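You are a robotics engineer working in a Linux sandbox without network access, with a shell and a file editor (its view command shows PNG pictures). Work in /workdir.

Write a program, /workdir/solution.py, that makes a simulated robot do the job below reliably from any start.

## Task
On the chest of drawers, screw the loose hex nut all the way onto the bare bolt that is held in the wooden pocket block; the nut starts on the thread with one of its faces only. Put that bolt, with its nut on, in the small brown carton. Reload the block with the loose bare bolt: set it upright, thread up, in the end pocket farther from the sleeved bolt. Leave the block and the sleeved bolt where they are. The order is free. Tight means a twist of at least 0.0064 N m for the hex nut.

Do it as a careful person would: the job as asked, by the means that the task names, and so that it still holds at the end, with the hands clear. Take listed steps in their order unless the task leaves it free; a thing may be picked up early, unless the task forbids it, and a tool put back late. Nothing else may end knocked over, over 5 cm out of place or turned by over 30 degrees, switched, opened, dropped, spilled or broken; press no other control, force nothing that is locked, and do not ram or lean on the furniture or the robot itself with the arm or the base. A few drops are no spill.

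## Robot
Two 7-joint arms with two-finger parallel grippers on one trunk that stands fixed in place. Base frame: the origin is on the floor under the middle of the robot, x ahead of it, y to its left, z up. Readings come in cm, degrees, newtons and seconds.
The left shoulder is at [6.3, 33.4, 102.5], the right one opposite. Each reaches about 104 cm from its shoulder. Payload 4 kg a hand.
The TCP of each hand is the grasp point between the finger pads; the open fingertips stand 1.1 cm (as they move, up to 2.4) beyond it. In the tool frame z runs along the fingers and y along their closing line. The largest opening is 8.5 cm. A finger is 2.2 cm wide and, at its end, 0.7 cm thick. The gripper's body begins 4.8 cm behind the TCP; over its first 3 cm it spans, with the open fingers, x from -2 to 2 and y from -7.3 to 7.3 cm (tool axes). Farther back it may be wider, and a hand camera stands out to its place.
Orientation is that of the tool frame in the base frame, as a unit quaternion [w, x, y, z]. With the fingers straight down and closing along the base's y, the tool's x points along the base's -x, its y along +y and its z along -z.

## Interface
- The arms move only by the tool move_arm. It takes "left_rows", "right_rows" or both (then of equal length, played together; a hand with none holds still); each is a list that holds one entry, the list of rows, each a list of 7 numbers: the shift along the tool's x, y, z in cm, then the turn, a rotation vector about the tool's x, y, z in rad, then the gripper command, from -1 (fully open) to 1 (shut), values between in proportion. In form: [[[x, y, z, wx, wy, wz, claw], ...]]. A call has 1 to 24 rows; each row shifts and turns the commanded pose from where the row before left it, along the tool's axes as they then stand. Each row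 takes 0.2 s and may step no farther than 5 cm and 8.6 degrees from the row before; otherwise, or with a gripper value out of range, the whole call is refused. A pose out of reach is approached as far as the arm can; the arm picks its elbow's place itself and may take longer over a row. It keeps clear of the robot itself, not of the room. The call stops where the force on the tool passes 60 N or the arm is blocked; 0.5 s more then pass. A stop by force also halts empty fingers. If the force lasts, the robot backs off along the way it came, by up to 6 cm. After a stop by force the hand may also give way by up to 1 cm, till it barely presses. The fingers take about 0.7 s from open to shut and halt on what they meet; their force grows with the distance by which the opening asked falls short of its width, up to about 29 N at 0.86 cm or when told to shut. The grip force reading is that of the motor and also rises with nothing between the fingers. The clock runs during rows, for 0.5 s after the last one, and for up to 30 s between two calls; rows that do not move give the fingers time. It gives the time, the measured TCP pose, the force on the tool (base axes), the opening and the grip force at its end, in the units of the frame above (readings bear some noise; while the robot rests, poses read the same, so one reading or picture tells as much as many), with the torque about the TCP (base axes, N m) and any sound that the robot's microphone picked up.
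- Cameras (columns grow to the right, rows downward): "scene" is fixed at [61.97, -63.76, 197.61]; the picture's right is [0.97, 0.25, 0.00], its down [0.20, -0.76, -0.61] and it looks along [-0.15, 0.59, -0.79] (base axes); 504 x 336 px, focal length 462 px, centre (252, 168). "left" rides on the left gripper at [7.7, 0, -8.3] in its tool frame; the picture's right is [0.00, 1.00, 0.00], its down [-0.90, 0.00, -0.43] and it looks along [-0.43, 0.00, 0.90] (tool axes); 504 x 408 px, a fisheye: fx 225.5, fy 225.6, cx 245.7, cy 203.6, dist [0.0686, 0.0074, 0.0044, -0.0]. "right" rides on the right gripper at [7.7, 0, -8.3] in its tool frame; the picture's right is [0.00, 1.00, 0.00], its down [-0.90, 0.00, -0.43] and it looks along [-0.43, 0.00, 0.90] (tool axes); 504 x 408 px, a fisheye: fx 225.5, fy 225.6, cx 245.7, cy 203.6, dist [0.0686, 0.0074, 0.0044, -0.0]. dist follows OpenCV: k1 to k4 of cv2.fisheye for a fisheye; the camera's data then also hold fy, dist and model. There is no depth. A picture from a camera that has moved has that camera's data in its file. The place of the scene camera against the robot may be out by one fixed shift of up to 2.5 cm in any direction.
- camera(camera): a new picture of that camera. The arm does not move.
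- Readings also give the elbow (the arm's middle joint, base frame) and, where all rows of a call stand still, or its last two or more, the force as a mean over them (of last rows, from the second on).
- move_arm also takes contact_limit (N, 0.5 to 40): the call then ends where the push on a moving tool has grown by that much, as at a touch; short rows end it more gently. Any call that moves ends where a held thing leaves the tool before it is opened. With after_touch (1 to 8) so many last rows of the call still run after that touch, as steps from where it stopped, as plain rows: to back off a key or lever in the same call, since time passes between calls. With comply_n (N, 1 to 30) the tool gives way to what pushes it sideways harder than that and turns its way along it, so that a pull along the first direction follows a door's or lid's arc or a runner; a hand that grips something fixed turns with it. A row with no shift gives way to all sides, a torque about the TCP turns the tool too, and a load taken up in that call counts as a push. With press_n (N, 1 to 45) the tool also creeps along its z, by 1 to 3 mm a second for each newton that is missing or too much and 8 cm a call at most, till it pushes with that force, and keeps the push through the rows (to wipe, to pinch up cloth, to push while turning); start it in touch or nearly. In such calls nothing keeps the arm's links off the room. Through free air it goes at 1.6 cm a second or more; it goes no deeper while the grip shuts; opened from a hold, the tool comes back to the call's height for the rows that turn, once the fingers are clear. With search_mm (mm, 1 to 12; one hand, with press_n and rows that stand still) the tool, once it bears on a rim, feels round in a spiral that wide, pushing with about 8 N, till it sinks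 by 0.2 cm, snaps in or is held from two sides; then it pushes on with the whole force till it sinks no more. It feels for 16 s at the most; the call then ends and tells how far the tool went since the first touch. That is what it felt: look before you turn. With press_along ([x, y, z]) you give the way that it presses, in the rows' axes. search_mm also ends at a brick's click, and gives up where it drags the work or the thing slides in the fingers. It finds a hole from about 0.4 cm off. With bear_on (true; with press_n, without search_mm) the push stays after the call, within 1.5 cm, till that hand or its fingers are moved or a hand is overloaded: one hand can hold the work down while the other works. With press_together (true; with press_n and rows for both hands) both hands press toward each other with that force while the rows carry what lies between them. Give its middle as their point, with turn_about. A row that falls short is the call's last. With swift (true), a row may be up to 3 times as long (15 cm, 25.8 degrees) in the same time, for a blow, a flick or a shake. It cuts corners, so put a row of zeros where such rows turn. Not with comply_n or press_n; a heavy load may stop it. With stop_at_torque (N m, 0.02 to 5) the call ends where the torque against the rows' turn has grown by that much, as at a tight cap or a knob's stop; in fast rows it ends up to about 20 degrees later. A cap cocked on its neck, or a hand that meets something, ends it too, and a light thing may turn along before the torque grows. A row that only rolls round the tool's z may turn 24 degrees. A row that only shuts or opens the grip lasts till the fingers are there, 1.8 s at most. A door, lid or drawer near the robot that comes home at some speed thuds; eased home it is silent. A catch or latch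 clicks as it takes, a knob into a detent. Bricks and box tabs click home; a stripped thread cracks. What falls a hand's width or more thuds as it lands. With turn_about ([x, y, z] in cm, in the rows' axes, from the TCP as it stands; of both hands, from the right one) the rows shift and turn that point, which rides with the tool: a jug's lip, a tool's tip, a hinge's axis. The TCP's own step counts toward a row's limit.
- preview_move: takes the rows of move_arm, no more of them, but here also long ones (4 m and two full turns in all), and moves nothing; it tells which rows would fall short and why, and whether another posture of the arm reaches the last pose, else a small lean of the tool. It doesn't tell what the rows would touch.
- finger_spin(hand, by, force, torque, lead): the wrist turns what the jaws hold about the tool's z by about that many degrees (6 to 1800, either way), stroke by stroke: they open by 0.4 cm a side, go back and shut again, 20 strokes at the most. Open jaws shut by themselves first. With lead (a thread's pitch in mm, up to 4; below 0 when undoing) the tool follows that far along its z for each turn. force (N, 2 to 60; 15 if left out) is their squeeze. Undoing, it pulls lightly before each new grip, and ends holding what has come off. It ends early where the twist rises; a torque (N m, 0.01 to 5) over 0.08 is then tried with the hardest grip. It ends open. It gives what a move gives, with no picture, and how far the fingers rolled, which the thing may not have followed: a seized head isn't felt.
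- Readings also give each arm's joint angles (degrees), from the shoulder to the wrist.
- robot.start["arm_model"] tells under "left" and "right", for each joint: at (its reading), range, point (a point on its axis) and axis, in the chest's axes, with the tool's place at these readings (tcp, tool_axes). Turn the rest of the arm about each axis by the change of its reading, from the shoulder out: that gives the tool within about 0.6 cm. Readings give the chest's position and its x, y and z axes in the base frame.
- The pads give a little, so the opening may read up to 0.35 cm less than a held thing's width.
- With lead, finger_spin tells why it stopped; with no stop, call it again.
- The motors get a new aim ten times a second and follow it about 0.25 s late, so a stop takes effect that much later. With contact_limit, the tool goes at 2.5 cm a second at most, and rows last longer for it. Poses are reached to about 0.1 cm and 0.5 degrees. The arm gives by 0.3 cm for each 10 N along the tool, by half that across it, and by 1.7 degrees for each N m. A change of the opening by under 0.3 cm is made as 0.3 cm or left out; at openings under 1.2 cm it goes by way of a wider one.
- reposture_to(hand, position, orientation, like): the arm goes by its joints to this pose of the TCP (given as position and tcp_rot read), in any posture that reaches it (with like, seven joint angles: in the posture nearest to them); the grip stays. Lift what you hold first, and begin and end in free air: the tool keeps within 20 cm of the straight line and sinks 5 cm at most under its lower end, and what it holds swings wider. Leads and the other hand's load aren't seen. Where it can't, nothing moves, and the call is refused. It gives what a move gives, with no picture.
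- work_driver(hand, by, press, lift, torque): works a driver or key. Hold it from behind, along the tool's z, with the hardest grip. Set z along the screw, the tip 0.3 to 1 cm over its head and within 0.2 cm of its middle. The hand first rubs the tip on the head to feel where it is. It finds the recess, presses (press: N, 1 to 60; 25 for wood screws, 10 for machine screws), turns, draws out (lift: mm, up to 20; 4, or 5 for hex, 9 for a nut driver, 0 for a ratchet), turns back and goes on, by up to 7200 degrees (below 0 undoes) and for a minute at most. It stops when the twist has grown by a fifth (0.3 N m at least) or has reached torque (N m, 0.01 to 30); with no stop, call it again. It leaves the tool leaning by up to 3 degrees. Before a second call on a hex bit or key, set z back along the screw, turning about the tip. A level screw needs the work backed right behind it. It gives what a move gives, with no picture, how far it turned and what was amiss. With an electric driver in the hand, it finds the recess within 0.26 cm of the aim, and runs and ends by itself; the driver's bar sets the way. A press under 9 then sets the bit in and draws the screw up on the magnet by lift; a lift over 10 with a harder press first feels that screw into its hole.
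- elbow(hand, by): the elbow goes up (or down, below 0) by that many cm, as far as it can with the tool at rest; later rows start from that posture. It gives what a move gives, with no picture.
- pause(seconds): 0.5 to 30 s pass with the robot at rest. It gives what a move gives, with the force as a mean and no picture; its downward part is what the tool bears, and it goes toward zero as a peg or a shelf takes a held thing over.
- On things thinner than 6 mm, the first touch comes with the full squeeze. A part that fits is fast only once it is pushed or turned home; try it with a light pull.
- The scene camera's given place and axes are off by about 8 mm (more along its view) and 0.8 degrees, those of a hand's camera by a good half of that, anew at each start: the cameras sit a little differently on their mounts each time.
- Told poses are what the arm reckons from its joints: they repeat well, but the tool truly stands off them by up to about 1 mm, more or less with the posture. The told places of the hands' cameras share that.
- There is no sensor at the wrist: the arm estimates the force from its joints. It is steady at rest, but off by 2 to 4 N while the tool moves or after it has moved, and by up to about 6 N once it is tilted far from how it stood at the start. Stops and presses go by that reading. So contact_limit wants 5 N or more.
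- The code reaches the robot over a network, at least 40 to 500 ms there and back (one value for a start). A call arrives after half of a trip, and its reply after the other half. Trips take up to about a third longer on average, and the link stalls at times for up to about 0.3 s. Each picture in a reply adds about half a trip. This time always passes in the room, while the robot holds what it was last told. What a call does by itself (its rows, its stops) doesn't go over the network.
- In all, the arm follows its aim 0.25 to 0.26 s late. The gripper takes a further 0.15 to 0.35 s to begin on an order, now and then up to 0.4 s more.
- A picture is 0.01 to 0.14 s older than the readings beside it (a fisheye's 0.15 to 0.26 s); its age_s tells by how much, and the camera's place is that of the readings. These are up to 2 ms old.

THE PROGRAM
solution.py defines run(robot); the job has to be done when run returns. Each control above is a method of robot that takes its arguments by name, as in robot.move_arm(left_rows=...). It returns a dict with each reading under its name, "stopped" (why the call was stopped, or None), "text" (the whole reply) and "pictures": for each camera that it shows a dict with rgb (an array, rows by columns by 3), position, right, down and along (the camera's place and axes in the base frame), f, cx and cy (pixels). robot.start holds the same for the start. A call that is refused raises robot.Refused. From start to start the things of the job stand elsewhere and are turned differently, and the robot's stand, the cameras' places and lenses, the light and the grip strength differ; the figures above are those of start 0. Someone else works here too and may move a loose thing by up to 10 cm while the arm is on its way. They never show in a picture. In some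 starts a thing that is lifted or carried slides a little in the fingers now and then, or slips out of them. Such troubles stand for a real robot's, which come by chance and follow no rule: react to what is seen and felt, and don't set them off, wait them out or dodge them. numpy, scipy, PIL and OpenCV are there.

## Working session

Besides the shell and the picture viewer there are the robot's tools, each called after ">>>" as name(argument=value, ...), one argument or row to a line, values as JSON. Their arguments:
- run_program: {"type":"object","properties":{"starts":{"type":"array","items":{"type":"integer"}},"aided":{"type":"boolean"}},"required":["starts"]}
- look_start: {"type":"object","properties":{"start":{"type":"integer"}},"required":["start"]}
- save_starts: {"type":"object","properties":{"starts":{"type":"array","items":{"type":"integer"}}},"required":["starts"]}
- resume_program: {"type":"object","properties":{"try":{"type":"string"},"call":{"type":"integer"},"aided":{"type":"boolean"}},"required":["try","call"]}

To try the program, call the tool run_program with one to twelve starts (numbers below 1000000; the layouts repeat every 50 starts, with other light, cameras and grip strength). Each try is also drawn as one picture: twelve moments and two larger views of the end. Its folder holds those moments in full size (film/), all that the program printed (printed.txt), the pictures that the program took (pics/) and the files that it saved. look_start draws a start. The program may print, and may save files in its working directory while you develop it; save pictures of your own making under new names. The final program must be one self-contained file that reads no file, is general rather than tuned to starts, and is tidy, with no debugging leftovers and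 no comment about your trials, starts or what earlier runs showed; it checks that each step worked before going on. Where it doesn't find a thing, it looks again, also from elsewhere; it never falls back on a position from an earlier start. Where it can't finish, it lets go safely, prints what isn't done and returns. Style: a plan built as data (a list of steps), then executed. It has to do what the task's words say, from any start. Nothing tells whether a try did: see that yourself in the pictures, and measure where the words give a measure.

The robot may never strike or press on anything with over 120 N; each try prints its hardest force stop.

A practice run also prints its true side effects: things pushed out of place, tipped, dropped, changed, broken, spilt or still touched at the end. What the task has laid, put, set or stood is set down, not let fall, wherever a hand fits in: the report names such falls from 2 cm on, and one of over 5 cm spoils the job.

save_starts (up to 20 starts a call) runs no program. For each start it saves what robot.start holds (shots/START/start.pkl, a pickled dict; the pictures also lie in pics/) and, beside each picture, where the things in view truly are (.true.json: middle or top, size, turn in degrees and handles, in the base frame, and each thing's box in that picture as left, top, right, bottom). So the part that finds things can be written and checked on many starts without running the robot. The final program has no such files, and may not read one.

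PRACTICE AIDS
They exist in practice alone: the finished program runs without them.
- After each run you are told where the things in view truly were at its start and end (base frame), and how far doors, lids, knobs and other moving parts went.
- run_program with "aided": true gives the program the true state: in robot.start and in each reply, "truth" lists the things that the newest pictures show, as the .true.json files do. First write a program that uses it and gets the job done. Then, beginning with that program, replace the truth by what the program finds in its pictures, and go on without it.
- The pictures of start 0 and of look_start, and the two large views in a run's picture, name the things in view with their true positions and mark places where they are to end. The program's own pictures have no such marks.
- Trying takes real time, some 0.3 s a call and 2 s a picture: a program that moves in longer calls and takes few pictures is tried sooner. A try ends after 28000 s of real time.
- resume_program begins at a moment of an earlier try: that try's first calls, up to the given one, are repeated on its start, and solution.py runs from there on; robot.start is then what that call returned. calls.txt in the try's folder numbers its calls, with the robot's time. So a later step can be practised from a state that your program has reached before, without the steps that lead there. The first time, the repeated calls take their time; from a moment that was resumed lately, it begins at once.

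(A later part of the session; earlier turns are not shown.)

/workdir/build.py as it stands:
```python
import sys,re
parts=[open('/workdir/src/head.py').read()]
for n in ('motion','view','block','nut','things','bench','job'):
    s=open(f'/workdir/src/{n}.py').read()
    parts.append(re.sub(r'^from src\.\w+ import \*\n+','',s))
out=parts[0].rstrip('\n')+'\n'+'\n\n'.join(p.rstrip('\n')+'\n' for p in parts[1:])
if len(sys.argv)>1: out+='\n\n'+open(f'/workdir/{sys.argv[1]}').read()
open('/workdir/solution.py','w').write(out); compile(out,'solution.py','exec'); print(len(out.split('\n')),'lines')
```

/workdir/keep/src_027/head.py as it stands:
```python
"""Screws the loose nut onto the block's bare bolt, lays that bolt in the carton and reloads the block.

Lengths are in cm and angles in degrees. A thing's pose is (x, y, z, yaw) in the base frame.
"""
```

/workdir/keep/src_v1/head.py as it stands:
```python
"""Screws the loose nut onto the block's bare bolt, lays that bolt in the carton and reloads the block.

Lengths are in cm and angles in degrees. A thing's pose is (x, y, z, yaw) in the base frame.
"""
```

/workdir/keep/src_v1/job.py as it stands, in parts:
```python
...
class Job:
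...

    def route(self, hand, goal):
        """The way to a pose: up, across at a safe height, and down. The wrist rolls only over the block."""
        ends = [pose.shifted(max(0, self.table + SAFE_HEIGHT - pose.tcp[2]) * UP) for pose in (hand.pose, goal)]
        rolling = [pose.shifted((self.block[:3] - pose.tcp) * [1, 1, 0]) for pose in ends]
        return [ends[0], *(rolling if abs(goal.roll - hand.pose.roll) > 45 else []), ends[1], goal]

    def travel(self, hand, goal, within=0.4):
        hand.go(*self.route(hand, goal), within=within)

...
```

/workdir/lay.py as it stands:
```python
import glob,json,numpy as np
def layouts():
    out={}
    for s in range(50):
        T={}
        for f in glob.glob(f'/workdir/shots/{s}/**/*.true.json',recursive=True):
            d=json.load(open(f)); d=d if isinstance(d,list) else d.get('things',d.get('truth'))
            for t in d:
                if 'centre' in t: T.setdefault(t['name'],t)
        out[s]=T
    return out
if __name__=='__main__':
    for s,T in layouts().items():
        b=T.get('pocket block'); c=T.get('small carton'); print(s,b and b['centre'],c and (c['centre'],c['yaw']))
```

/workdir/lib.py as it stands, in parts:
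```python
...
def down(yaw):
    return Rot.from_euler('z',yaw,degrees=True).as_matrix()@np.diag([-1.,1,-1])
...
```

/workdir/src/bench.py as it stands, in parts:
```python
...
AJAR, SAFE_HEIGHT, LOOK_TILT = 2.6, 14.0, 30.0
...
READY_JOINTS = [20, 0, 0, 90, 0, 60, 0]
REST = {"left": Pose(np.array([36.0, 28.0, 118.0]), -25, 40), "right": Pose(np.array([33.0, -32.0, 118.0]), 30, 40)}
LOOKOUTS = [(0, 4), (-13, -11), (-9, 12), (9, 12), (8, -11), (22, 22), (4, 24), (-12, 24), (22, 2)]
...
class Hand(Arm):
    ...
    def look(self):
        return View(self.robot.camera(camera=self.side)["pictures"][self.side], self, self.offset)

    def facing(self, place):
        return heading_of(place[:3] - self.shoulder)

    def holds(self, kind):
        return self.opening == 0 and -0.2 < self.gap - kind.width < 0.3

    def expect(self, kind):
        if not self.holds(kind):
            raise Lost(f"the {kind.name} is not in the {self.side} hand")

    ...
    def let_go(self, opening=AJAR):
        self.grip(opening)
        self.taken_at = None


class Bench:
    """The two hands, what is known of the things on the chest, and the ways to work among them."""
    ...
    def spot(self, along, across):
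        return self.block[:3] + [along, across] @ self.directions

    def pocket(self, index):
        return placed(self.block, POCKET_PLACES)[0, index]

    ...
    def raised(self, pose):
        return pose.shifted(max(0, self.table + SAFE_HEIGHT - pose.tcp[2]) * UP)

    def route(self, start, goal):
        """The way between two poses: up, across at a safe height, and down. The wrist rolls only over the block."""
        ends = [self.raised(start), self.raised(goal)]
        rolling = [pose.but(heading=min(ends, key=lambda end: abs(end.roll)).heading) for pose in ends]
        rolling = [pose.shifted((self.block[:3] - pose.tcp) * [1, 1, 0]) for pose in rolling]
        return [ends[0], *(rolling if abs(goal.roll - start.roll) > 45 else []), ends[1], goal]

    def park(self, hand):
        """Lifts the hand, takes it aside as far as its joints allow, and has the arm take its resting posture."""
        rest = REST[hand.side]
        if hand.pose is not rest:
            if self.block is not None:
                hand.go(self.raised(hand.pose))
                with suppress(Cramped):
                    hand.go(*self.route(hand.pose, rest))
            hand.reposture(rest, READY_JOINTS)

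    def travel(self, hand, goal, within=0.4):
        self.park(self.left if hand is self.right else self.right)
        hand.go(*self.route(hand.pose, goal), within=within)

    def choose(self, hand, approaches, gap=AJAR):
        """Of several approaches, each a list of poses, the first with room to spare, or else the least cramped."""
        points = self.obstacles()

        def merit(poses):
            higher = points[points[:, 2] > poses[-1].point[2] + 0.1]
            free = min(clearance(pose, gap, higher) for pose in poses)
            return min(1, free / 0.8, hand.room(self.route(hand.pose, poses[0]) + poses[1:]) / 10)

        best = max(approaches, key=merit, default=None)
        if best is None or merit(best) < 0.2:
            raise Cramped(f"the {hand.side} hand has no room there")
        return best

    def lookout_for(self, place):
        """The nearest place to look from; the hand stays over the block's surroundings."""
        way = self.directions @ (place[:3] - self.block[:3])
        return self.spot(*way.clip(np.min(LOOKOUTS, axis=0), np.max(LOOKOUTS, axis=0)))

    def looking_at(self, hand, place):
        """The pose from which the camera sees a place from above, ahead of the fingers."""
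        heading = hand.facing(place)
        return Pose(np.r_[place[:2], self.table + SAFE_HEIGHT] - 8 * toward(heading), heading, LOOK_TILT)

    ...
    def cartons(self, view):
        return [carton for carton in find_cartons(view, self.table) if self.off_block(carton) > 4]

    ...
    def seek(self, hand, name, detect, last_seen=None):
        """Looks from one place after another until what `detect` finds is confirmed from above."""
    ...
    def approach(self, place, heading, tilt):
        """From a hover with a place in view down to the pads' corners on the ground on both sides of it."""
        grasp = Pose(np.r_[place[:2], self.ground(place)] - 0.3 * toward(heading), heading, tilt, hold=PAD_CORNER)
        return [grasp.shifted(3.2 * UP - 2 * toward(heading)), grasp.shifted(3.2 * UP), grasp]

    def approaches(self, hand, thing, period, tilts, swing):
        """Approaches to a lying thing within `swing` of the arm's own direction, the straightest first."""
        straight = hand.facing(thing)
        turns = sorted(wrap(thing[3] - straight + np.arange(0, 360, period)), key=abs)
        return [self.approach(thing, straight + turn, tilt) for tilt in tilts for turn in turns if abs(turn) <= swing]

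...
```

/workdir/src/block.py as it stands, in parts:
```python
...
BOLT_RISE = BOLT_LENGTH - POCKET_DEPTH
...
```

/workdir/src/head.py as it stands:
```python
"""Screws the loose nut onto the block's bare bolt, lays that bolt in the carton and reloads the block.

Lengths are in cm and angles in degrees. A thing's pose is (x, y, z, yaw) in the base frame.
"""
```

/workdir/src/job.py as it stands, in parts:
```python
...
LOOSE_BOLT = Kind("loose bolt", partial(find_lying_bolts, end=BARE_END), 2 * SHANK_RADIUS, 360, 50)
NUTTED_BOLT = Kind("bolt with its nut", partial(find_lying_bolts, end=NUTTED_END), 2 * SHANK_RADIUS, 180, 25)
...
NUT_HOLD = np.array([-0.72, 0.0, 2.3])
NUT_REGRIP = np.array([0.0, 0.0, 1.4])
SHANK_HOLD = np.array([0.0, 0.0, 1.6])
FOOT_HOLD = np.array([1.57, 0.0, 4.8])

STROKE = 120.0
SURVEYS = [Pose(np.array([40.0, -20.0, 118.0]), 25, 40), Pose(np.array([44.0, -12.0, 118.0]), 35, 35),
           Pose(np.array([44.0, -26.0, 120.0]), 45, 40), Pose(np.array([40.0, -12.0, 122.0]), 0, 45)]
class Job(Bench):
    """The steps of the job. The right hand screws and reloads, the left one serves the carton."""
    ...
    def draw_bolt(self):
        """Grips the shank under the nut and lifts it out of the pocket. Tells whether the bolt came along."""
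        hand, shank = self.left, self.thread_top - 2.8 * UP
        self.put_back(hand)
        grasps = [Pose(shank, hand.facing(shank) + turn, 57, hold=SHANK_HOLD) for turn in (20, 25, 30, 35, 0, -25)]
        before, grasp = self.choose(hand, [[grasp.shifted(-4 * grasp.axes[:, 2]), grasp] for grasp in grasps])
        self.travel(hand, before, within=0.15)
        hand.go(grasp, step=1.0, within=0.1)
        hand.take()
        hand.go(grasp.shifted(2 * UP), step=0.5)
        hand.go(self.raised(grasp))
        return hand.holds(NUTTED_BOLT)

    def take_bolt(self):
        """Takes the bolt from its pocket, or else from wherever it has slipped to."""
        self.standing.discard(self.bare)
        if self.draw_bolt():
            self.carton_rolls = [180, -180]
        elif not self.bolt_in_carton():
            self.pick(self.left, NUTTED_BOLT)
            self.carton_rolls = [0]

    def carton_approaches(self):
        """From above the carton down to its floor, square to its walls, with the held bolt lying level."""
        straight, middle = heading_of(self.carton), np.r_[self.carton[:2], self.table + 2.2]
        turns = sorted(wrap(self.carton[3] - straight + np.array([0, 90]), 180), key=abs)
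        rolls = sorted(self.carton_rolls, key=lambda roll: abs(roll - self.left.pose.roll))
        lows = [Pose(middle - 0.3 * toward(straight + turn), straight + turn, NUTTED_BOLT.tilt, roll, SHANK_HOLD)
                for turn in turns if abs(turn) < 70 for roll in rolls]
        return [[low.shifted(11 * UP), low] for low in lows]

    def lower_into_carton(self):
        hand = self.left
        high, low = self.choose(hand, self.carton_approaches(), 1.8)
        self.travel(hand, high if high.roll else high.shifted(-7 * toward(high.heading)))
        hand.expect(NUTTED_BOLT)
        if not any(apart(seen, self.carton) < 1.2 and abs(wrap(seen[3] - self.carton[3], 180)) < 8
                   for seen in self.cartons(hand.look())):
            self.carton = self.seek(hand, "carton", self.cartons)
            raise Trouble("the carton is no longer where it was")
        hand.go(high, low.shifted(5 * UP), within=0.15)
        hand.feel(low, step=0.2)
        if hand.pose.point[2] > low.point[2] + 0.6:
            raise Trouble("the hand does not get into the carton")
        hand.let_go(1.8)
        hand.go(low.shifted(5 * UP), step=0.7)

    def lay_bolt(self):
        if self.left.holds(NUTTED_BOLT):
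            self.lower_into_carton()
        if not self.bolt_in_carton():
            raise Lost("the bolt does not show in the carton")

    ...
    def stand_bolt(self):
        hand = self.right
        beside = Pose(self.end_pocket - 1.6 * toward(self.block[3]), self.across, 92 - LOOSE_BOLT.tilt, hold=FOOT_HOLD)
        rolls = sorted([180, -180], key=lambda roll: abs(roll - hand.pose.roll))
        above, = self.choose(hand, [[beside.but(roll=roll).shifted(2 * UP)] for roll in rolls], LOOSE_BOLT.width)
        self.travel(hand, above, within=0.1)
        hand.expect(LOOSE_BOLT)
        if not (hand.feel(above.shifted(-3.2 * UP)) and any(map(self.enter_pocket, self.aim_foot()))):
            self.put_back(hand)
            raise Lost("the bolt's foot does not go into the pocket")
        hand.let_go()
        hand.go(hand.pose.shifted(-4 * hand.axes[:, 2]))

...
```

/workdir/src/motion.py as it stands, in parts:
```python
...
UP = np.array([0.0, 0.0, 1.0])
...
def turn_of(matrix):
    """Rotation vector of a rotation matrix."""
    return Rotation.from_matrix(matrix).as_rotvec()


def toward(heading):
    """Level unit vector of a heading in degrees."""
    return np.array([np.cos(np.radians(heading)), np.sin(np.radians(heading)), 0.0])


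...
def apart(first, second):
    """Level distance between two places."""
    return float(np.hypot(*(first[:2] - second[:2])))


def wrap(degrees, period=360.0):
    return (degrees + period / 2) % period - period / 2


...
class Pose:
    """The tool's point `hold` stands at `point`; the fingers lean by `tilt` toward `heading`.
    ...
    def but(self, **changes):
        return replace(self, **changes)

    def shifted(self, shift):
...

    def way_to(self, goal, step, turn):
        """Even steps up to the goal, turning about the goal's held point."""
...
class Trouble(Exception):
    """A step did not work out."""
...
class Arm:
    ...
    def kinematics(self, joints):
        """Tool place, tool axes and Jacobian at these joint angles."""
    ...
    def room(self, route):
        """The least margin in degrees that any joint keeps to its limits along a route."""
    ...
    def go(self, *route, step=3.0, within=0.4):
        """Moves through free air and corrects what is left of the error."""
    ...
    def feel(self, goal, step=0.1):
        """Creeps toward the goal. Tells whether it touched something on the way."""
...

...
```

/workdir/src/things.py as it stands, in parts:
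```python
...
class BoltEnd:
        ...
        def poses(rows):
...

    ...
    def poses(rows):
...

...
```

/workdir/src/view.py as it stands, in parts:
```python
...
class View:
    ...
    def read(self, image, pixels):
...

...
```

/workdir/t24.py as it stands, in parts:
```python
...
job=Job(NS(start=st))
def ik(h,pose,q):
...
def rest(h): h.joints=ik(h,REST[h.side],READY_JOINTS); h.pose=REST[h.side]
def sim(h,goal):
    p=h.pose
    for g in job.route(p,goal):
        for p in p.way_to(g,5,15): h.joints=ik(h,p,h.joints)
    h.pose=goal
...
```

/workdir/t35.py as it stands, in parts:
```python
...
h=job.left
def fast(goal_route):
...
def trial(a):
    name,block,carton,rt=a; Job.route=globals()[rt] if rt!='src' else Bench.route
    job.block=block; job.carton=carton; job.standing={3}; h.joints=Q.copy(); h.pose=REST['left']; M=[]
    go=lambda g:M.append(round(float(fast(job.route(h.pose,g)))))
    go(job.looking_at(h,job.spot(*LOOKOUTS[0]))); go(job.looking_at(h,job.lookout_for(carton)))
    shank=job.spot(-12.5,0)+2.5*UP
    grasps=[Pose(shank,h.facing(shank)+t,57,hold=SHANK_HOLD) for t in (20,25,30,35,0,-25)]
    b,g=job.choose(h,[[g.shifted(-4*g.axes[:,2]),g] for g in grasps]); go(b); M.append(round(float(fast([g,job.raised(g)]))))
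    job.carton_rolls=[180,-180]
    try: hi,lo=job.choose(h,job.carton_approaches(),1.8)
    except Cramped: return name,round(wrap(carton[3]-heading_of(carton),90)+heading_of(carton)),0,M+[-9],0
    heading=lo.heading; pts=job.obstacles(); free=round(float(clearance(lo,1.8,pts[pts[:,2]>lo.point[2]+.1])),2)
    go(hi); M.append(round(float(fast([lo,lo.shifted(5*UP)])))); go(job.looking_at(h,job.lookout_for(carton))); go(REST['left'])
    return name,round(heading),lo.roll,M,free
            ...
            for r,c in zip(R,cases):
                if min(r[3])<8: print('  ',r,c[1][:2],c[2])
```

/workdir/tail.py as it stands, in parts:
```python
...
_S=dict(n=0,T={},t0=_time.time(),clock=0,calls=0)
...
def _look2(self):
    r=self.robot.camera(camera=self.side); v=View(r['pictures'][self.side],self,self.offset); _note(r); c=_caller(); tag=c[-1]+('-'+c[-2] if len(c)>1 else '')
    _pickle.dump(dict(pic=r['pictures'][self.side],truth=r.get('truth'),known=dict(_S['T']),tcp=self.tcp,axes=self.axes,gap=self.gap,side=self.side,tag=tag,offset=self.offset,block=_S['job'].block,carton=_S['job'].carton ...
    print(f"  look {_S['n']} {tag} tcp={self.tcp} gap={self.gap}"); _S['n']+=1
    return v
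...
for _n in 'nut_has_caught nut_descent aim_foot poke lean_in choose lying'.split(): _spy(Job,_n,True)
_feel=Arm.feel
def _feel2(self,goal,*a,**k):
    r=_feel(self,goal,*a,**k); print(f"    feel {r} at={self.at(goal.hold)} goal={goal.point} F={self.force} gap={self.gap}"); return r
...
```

```bash
cd /workdir && python - <<'E'
import re
def sub(f,old,new,n=1):
    s=open(f).read(); assert s.count(old)==n,(f,old,s.count(old)); open(f,'w').write(s.replace(old,new))
B='src/bench.py'; J='src/job.py'
s=open(B).read(); a=s.index('    def route(self, start, goal):'); b=s.index('    def park(self, hand):')
s=s[:a]+'''    def route(self, hand, goal):
        """The hand's way to a pose: up, across at a safe height, and down. The wrist rolls only over the block."""
        ends = [self.raised(hand.pose), self.raised(goal)]
        rolling = [hand.carried(end, self.block) for end in ends if abs(goal.roll - hand.pose.roll) > 45]
        return [ends[0], *rolling, ends[1], goal]

'''+s[b:]
s=s.replace('self.route(hand.pose, ','self.route(hand, ')
open(B,'w').write(s)
sub(B,'''    def holds(self, kind):
''','''    def carried(self, pose, place):
        """A pose taken level over a place. It keeps its heading against the arm, up to what leaves the arm reach."""
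        pose = pose.but(heading=self.facing(place) + np.clip(pose.heading - self.facing(pose.point), -45, 45))
        return pose.shifted((place[:3] - pose.point) * [1, 1, 0])

    def holds(self, kind):
''')
sub(B,'def choose(self, hand, approaches, gap=AJAR):','def choose(self, hand, approaches, gap=AJAR, spare=0.8):')
sub(B,'free / 0.8','free / spare')
s=open(J).read(); a=s.index('    def carton_approaches(self):'); b=s.index('    def lay_bolt(self):')
s=s[:a]+'''    def carton_approaches(self):
        """From above the carton down to its floor with the bolt level; square to the walls first, then askew."""
        hand, middle = self.left, np.r_[self.carton[:2], self.table + 2.2]
        straight = hand.facing(middle) + 25
        headings = straight + np.array(sorted(wrap(self.carton[3] - straight + np.array([0, 90]), 180), key=abs))
        lows = [Pose(middle - 0.3 * toward(heading), heading, NUTTED_BOLT.tilt, roll, SHANK_HOLD)
                for askew in (0, 12, -12) for heading in headings + askew for roll in self.carton_rolls]
        return [[hand.carried(low, middle).shifted(11 * UP), low.shifted(5 * UP), low] for low in lows]

    def lower_into_carton(self):
        hand = self.left
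        high, above, low = self.choose(hand, self.carton_approaches(), 1.8, spare=0.5)
        self.travel(hand, high if high.roll else high.shifted(-7 * toward(high.heading)))
        hand.expect(NUTTED_BOLT)
        if not any(apart(seen, self.carton) < 1.2 and abs(wrap(seen[3] - self.carton[3], 180)) < 8
                   for seen in self.cartons(hand.look())):
            self.carton = self.seek(hand, "carton", self.cartons)
            raise Trouble("the carton is no longer where it was")
        hand.go(high, above, within=0.15)
        hand.feel(low, step=0.2)
        if hand.pose.point[2] > low.point[2] + 0.6:
            raise Trouble("the hand does not get into the carton")
        hand.let_go(1.8)
        hand.go(above, step=0.7)
        hand.go(high)

'''+s[b:]
open(J,'w').write(s)
s=open('t35.py').read()
s=s.replace("job.route(h.pose,g)","job.route(h,g)").replace("; Job.route=globals()[rt] if rt!='src' else Bench.route","").replace("hi,lo=job.choose(h,job.carton_approaches(),1.8)","hi,mid,lo=job.choose(h,job.carton_approaches(),1.8,spare=.5)").replace("fast([lo,lo.shifted(5*UP)])","fast([mid,lo,mid,hi])").replace("if min(r[3])<8:","if min(r[3])<8 or r[4]<.45:")
open('t35.py','w').write(s)
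sub('t24.py','job.route(p,goal)','job.route(h,goal)')
E
grep -n "route(" src/*.py; time python t35.py src
```

```text
src/bench.py:120:    def route(self, hand, goal):
src/bench.py:133:                    hand.go(*self.route(hand, rest))
src/bench.py:138:        hand.go(*self.route(hand, goal), within=within)
src/bench.py:147:            return min(1, free / spare, hand.room(self.route(hand, poses[0]) + poses[1:]) / 10)
src/bench.py:192:                      and hand.room(self.route(hand, self.looking_at(hand, place))) > 0]
[-0.1 12.6] [22.1 25.1]
src min margins [-1. 11. 14. 29.] infeasible 1
headings [-52.  -32.    9.5  54.   87. ] free [0.5 0.5 0.9]
[(0, 6, 180), (1, 23, 180), (2, 29, 180), (3, -15, -180), (4, 36, 180), (5, 49, 180), (6, 41, 180), (7, 8, 180), (8, 76, 180), (9, -13, 180), (10, 13, 180), (11, 21, 180), (12, 27, 180), (13, -34, -180), (14, -8, 180), (15, 2, 180), (16, 1, 180), (17, 34, 180), (18, -2, 180), (19, 49, 180), (20, 45, 180), (21, -10, -180), (22, 43, 180), (23, 45, 180), (24, 21, 180), (25, 21, 180), (26, 0, 180), (27, 23, 180), (28, 30, 180), (29, 47, 180), (30, -16, 180), (31, -3, 180), (32, 29, 180), (33, 5, 180), (34, 50, 180), (35, 8, 180), (36, -23, 180), (37, 72, 180), (38, 12, 180), (39, 33, 180), (40, 31, 180), (41, -23, -180), (42, 41, 180), (43, 34, 180), (44, -23, -180), (45, -6, 180), (46, 18, 180), (47, 87, 180), (48, 4, 180), (49, 25, 180)]
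   (161, 59, 180, [31, 46, 38, -1, 29, 38, 42, 31], 0.87) [55.9  4.9] [ 68.5  26.7 100.  148.9]
   (251, -29, 180, [31, 44, 37, 18, 13, 25, 17, 3], 0.87) [52.3  1.4] [ 66.3  15.7 100.   60.9]
   (282, -13, 180, [31, 46, 38, 18, 13, 23, 14, 5], 0.54) [55.9  4.9] [ 69.5  28.1 100.  -12.6]
real	1m53.959s
user	3m42.544s
sys	0m0.182s
```

```bash
cd /workdir && python - <<'E'
def sub(f,old,new,n=1):
    s=open(f).read(); assert s.count(old)==n,(f,old,s.count(old)); open(f,'w').write(s.replace(old,new))
B='src/bench.py'; J='src/job.py'
sub(B,"higher = points[points[:, 2] > poses[-1].point[2] + 0.1]","higher = points[points[:, 2] > min(pose.point[2] for pose in poses) + 0.1]")
sub(J,'''        before, grasp = self.choose(hand, [[grasp.shifted(-4 * grasp.axes[:, 2]), grasp] for grasp in grasps])
''','''        before, grasp, lifted = self.choose(hand, [[grasp.shifted(-4 * grasp.axes[:, 2]), grasp, self.raised(grasp)]
                                                   for grasp in grasps])
''')
sub(J,'''        hand.go(self.raised(grasp))
        return hand.holds(NUTTED_BOLT)''','''        hand.go(lifted)
        return hand.holds(NUTTED_BOLT)''')
sub(J,'''        rolls = sorted([180, -180], key=lambda roll: abs(roll - hand.pose.roll))
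        above, = self.choose(hand, [[beside.but(roll=roll).shifted(2 * UP)] for roll in rolls], LOOSE_BOLT.width)
''','''        above, = self.choose(hand, [[beside.but(roll=roll).shifted(2 * UP)] for roll in HALF_TURNS], LOOSE_BOLT.width)
''')
sub(J,'self.carton_rolls = [180, -180]','self.carton_rolls = HALF_TURNS')
sub(J,'STROKE = 120.0\n','STROKE, HALF_TURNS = 120.0, [180, -180]\n')
sub('t35.py',"b,g=job.choose(h,[[g.shifted(-4*g.axes[:,2]),g] for g in grasps])","b,g,_=job.choose(h,[[g.shifted(-4*g.axes[:,2]),g,job.raised(g)] for g in grasps])")
sub('tail.py','''print(f"  look {_S['n']} {tag} tcp={self.tcp} gap={self.gap}")''','''print(f"  look {_S['n']} {tag} tcp={self.tcp} gap={self.gap} q={np.round(self.joints).astype(int).tolist()}")''')
sub('tail.py',"_feel=Arm.feel\n",'''_room=Arm.room
def _room2(self,route):
    r=_room(self,route)
    if 'merit' in _sys._getframe(1).f_code.co_name: g=route[-1]; print(f"      room {r:.0f} h{g.heading:.0f} r{g.roll:.0f}")
    return r
Arm.room=_room2
_feel=Arm.feel
''')
E
cat > t36.py <<'E'
from t24 import *
from lay import layouts
import warnings,sys; warnings.simplefilter('ignore')
h=job.right
def fast(route):
    m=h.room(route)
    if m<0: h.pose=route[-1]; h.joints=ik(h,h.pose,Q); return m
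    p=h.pose
    for g in route:
        for p in p.way_to(g,5,15):
            for _ in range(5):
                tcp,axes,J=h.kinematics(h.joints); h.joints=h.joints+np.degrees(np.linalg.pinv(J)@np.r_[p.tcp-tcp,turn_of(p.axes@axes.T)])
    h.pose=route[-1]; return m
rest(h); Q=h.joints.copy()
L=layouts(); blocks=sorted({tuple(np.round((np.array(T['pocket block']['centre'][:2])-[52.33,1.43])/3.5355)) for T in L.values()})
for k in blocks:
    job.block=np.r_[np.array(k)*3.5355+[52.33,1.43],97.4,135]; job.carton=None; job.standing={0,3}; M={}
    def go(n,g,*more): M[n]=round(float(fast(job.route(h,g)+list(more))))
    h.joints=ik(h,SURVEYS[0],READY_JOINTS); h.pose=SURVEYS[0]
    go('look',job.looking_at(h,job.spot(*LOOKOUTS[0])))
    nut=np.r_[job.spot(-5,10)[:2],95.6,45]; go('lookn',job.looking_at(h,nut))
    ap=job.choose(h,job.approaches(h,nut,60,[30],65)); go('nut',*ap)
    top=job.pocket(0)+BOLT_RISE*UP; hd=h.facing(top)+50; on=Pose(top+.3*UP,hd,30,hold=NUT_HOLD)
    go('start',on.shifted(-2.5*toward(hd)),on); M['stroke']=round(float(fast([on.but(heading=hd-120),on.but(heading=hd-120,tilt=39)])))
    on=on.but(hold=NUT_REGRIP); M['stroke2']=round(float(fast([on,on.but(heading=hd-120),on]))); go('park',REST['right']); rest(h); job.standing={3}
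    go('pocket',job.approach(job.pocket(0),45,30)[0])
    b=np.r_[job.spot(-15,-10.5)[:2],95.5,45]; go('lookb',job.looking_at(h,job.lookout_for(b)))
    ap=job.choose(h,job.approaches(h,b,360,[50],65)); go('bolt',*ap,job.raised(ap[-1]))
    be=Pose(job.pocket(0)-1.6*toward(135),45,42,hold=FOOT_HOLD); M['rolls']=[round(float(h.room(job.route(h,be.but(roll=r).shifted(2*UP))))) for r in HALF_TURNS]
    try: ab,=job.choose(h,[[be.but(roll=r).shifted(2*UP)] for r in HALF_TURNS],.8)
    except Cramped: print(job.block[:2],M,'CRAMPED'); continue
    go('stand',ab); over=ab.but(point=job.pocket(0))
    M['lean']=[round(float(h.room([over,over.but(lean=25*np.cross(UP,toward(45+t)))]))) for t in (-45,45)]
    go('check',job.looking_at(h,job.pocket(0))); go('rest',REST['right'])
    print(job.block[:2],M)
E
python t36.py; grep -h -A1 "== stand" runs/02[278]*/log.txt | grep choose | cut -c1-70 | sort | uniq -c
```

```text
[48.8 -2.1] {'look': 34, 'lookn': 43, 'nut': 54, 'start': 50, 'stroke': 42, 'stroke2': 43, 'park': 32, 'pocket': 31, 'lookb': 30, 'bolt': 13, 'rolls': [15, -1], 'stand': 15, 'lean': [4, -1], 'check': 8, 'rest': -1}
[52.3 -5.6] {'look': 34, 'lookn': 45, 'nut': 56, 'start': 49, 'stroke': 41, 'stroke2': 43, 'park': 32, 'pocket': 31, 'lookb': 32, 'bolt': 20, 'rolls': [12, -1], 'stand': 12, 'lean': [4, -1], 'check': 6, 'rest': -1}
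[52.3  1.4] {'look': 34, 'lookn': 51, 'nut': 63, 'start': 48, 'stroke': 39, 'stroke2': 40, 'park': 32, 'pocket': 31, 'lookb': 35, 'bolt': 18, 'rolls': [30, -1], 'stand': 30, 'lean': [30, 40], 'check': 43, 'rest': 30}
[55.9 -9.2] {'look': 34, 'lookn': 47, 'nut': 59, 'start': 47, 'stroke': 40, 'stroke2': 41, 'park': 32, 'pocket': 31, 'lookb': 36, 'bolt': 28, 'rolls': [13, -1], 'stand': 13, 'lean': [5, -1], 'check': 6, 'rest': -1}
[55.9 -2.1] {'look': 34, 'lookn': 53, 'nut': 61, 'start': 47, 'stroke': 37, 'stroke2': 38, 'park': 32, 'pocket': 31, 'lookb': 38, 'bolt': 25, 'rolls': [36, -1], 'stand': 36, 'lean': [27, 45], 'check': 46, 'rest': 30}
[55.9  5. ] {'look': 34, 'lookn': 60, 'nut': 54, 'start': 44, 'stroke': 32, 'stroke2': 34, 'park': 32, 'pocket': 31, 'lookb': 41, 'bolt': 25, 'rolls': [36, -1], 'stand': 36, 'lean': [35, 47], 'check': 51, 'rest': 30}
[59.4 -5.6] {'look': 34, 'lookn': 55, 'nut': 58, 'start': 44, 'stroke': 34, 'stroke2': 35, 'park': 32, 'pocket': 31, 'lookb': 41, 'bolt': 33, 'rolls': [43, -1], 'stand': 43, 'lean': [25, 51], 'check': 47, 'rest': 31}
[59.4  1.4] {'look': 34, 'lookn': 61, 'nut': 50, 'start': 42, 'stroke': 29, 'stroke2': 31, 'park': 32, 'pocket': 31, 'lookb': 44, 'bolt': 31, 'rolls': [42, -1], 'stand': 42, 'lean': [31, 52], 'check': 54, 'rest': 31}
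[62.9 -2.1] {'look': 34, 'lookn': 63, 'nut': 44, 'start': 37, 'stroke': 23, 'stroke2': 26, 'park': 32, 'pocket': 31, 'lookb': 48, 'bolt': 38, 'rolls': [49, -1], 'stand': 49, 'lean': [26, 57], 'check': 52, 'rest': 31}
      1     choose (P[ 58.65 -11.91  99.43] h45 t42 r-180 hold[1.57 0.   4.8 ]
      1     choose (P[ 58.72 -12.05  98.61] h45 t42 r180)
      1     choose (P[ 62.07 -15.71  98.59] h44 t42 r180)
      1     choose (P[ 62.18 -15.7   98.57] h46 t42 r180)
      1     choose (P[ 62.21 -15.67  98.57] h45 t42 r180)
      1     choose (P[ 62.29 -15.77  98.61] h44 t42 r180)
      1     choose (P[ 65.61 -12.17  99.43] h45 t42 r-180 hold[1.57 0.   4.8 ]
      1     choose (P[ 65.66 -12.13  99.41] h45 t42 r-180 hold[1.57 0.   4.8 ]
      1     choose (P[ 65.74 -12.01  98.61] h45 t42 r180)
      1     choose (P[ 65.77 -12.07  99.43] h45 t42 r-180 hold[1.57 0.   4.8 ]
      1     choose (P[ 65.83 -12.06  99.42] h45 t42 r-180 hold[1.57 0.   4.8 ]
      1     choose (P[ 65.89 -12.1   99.35] h45 t42 r-180 hold[1.57 0.   4.8 ]
      1     choose (P[ 69.25 -15.58  99.43] h45 t42 r180 hold[1.57 0.   4.8 ])
      1     choose (P[ 69.27 -15.5   99.44] h45 t42 r180 hold[1.57 0.   4.8 ])
      1     choose (P[ 69.34 -15.61  99.39] h45 t42 r180 hold[1.57 0.   4.8 ])
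      1     choose (P[ 69.51 -15.42  98.7 ] h45 t42 r180)
      1     choose (P[ 72.78 -11.81  98.67] h45 t42 r180)
      1     choose (P[ 72.81 -12.17  98.59] h45 t42 r180)
      1     choose (P[ 72.96 -12.08  99.41] h45 t42 r180 hold[1.57 0.   4.8 ])
      1     choose (P[ 72.96 -12.2   98.8 ] h45 t42 r180)
      1     choose (P[62.18 -8.65 98.59] h46 t42 r180)
      1     choose (P[62.35 -8.54 99.4 ] h45 t42 r-180 hold[1.57 0.   4.8 ])
      1     choose (P[65.89 -5.1  99.39] h45 t42 r180 hold[1.57 0.   4.8 ])
      1     choose (P[69.22 -8.59 99.4 ] h45 t42 r180 hold[1.57 0.   4.8 ])
      1     choose (P[69.31 -8.63 98.53] h45 t42 r180)
```

```bash
cd /workdir && python build.py tail.py && cp -r src keep/src_029
```

```text
1397 lines
```

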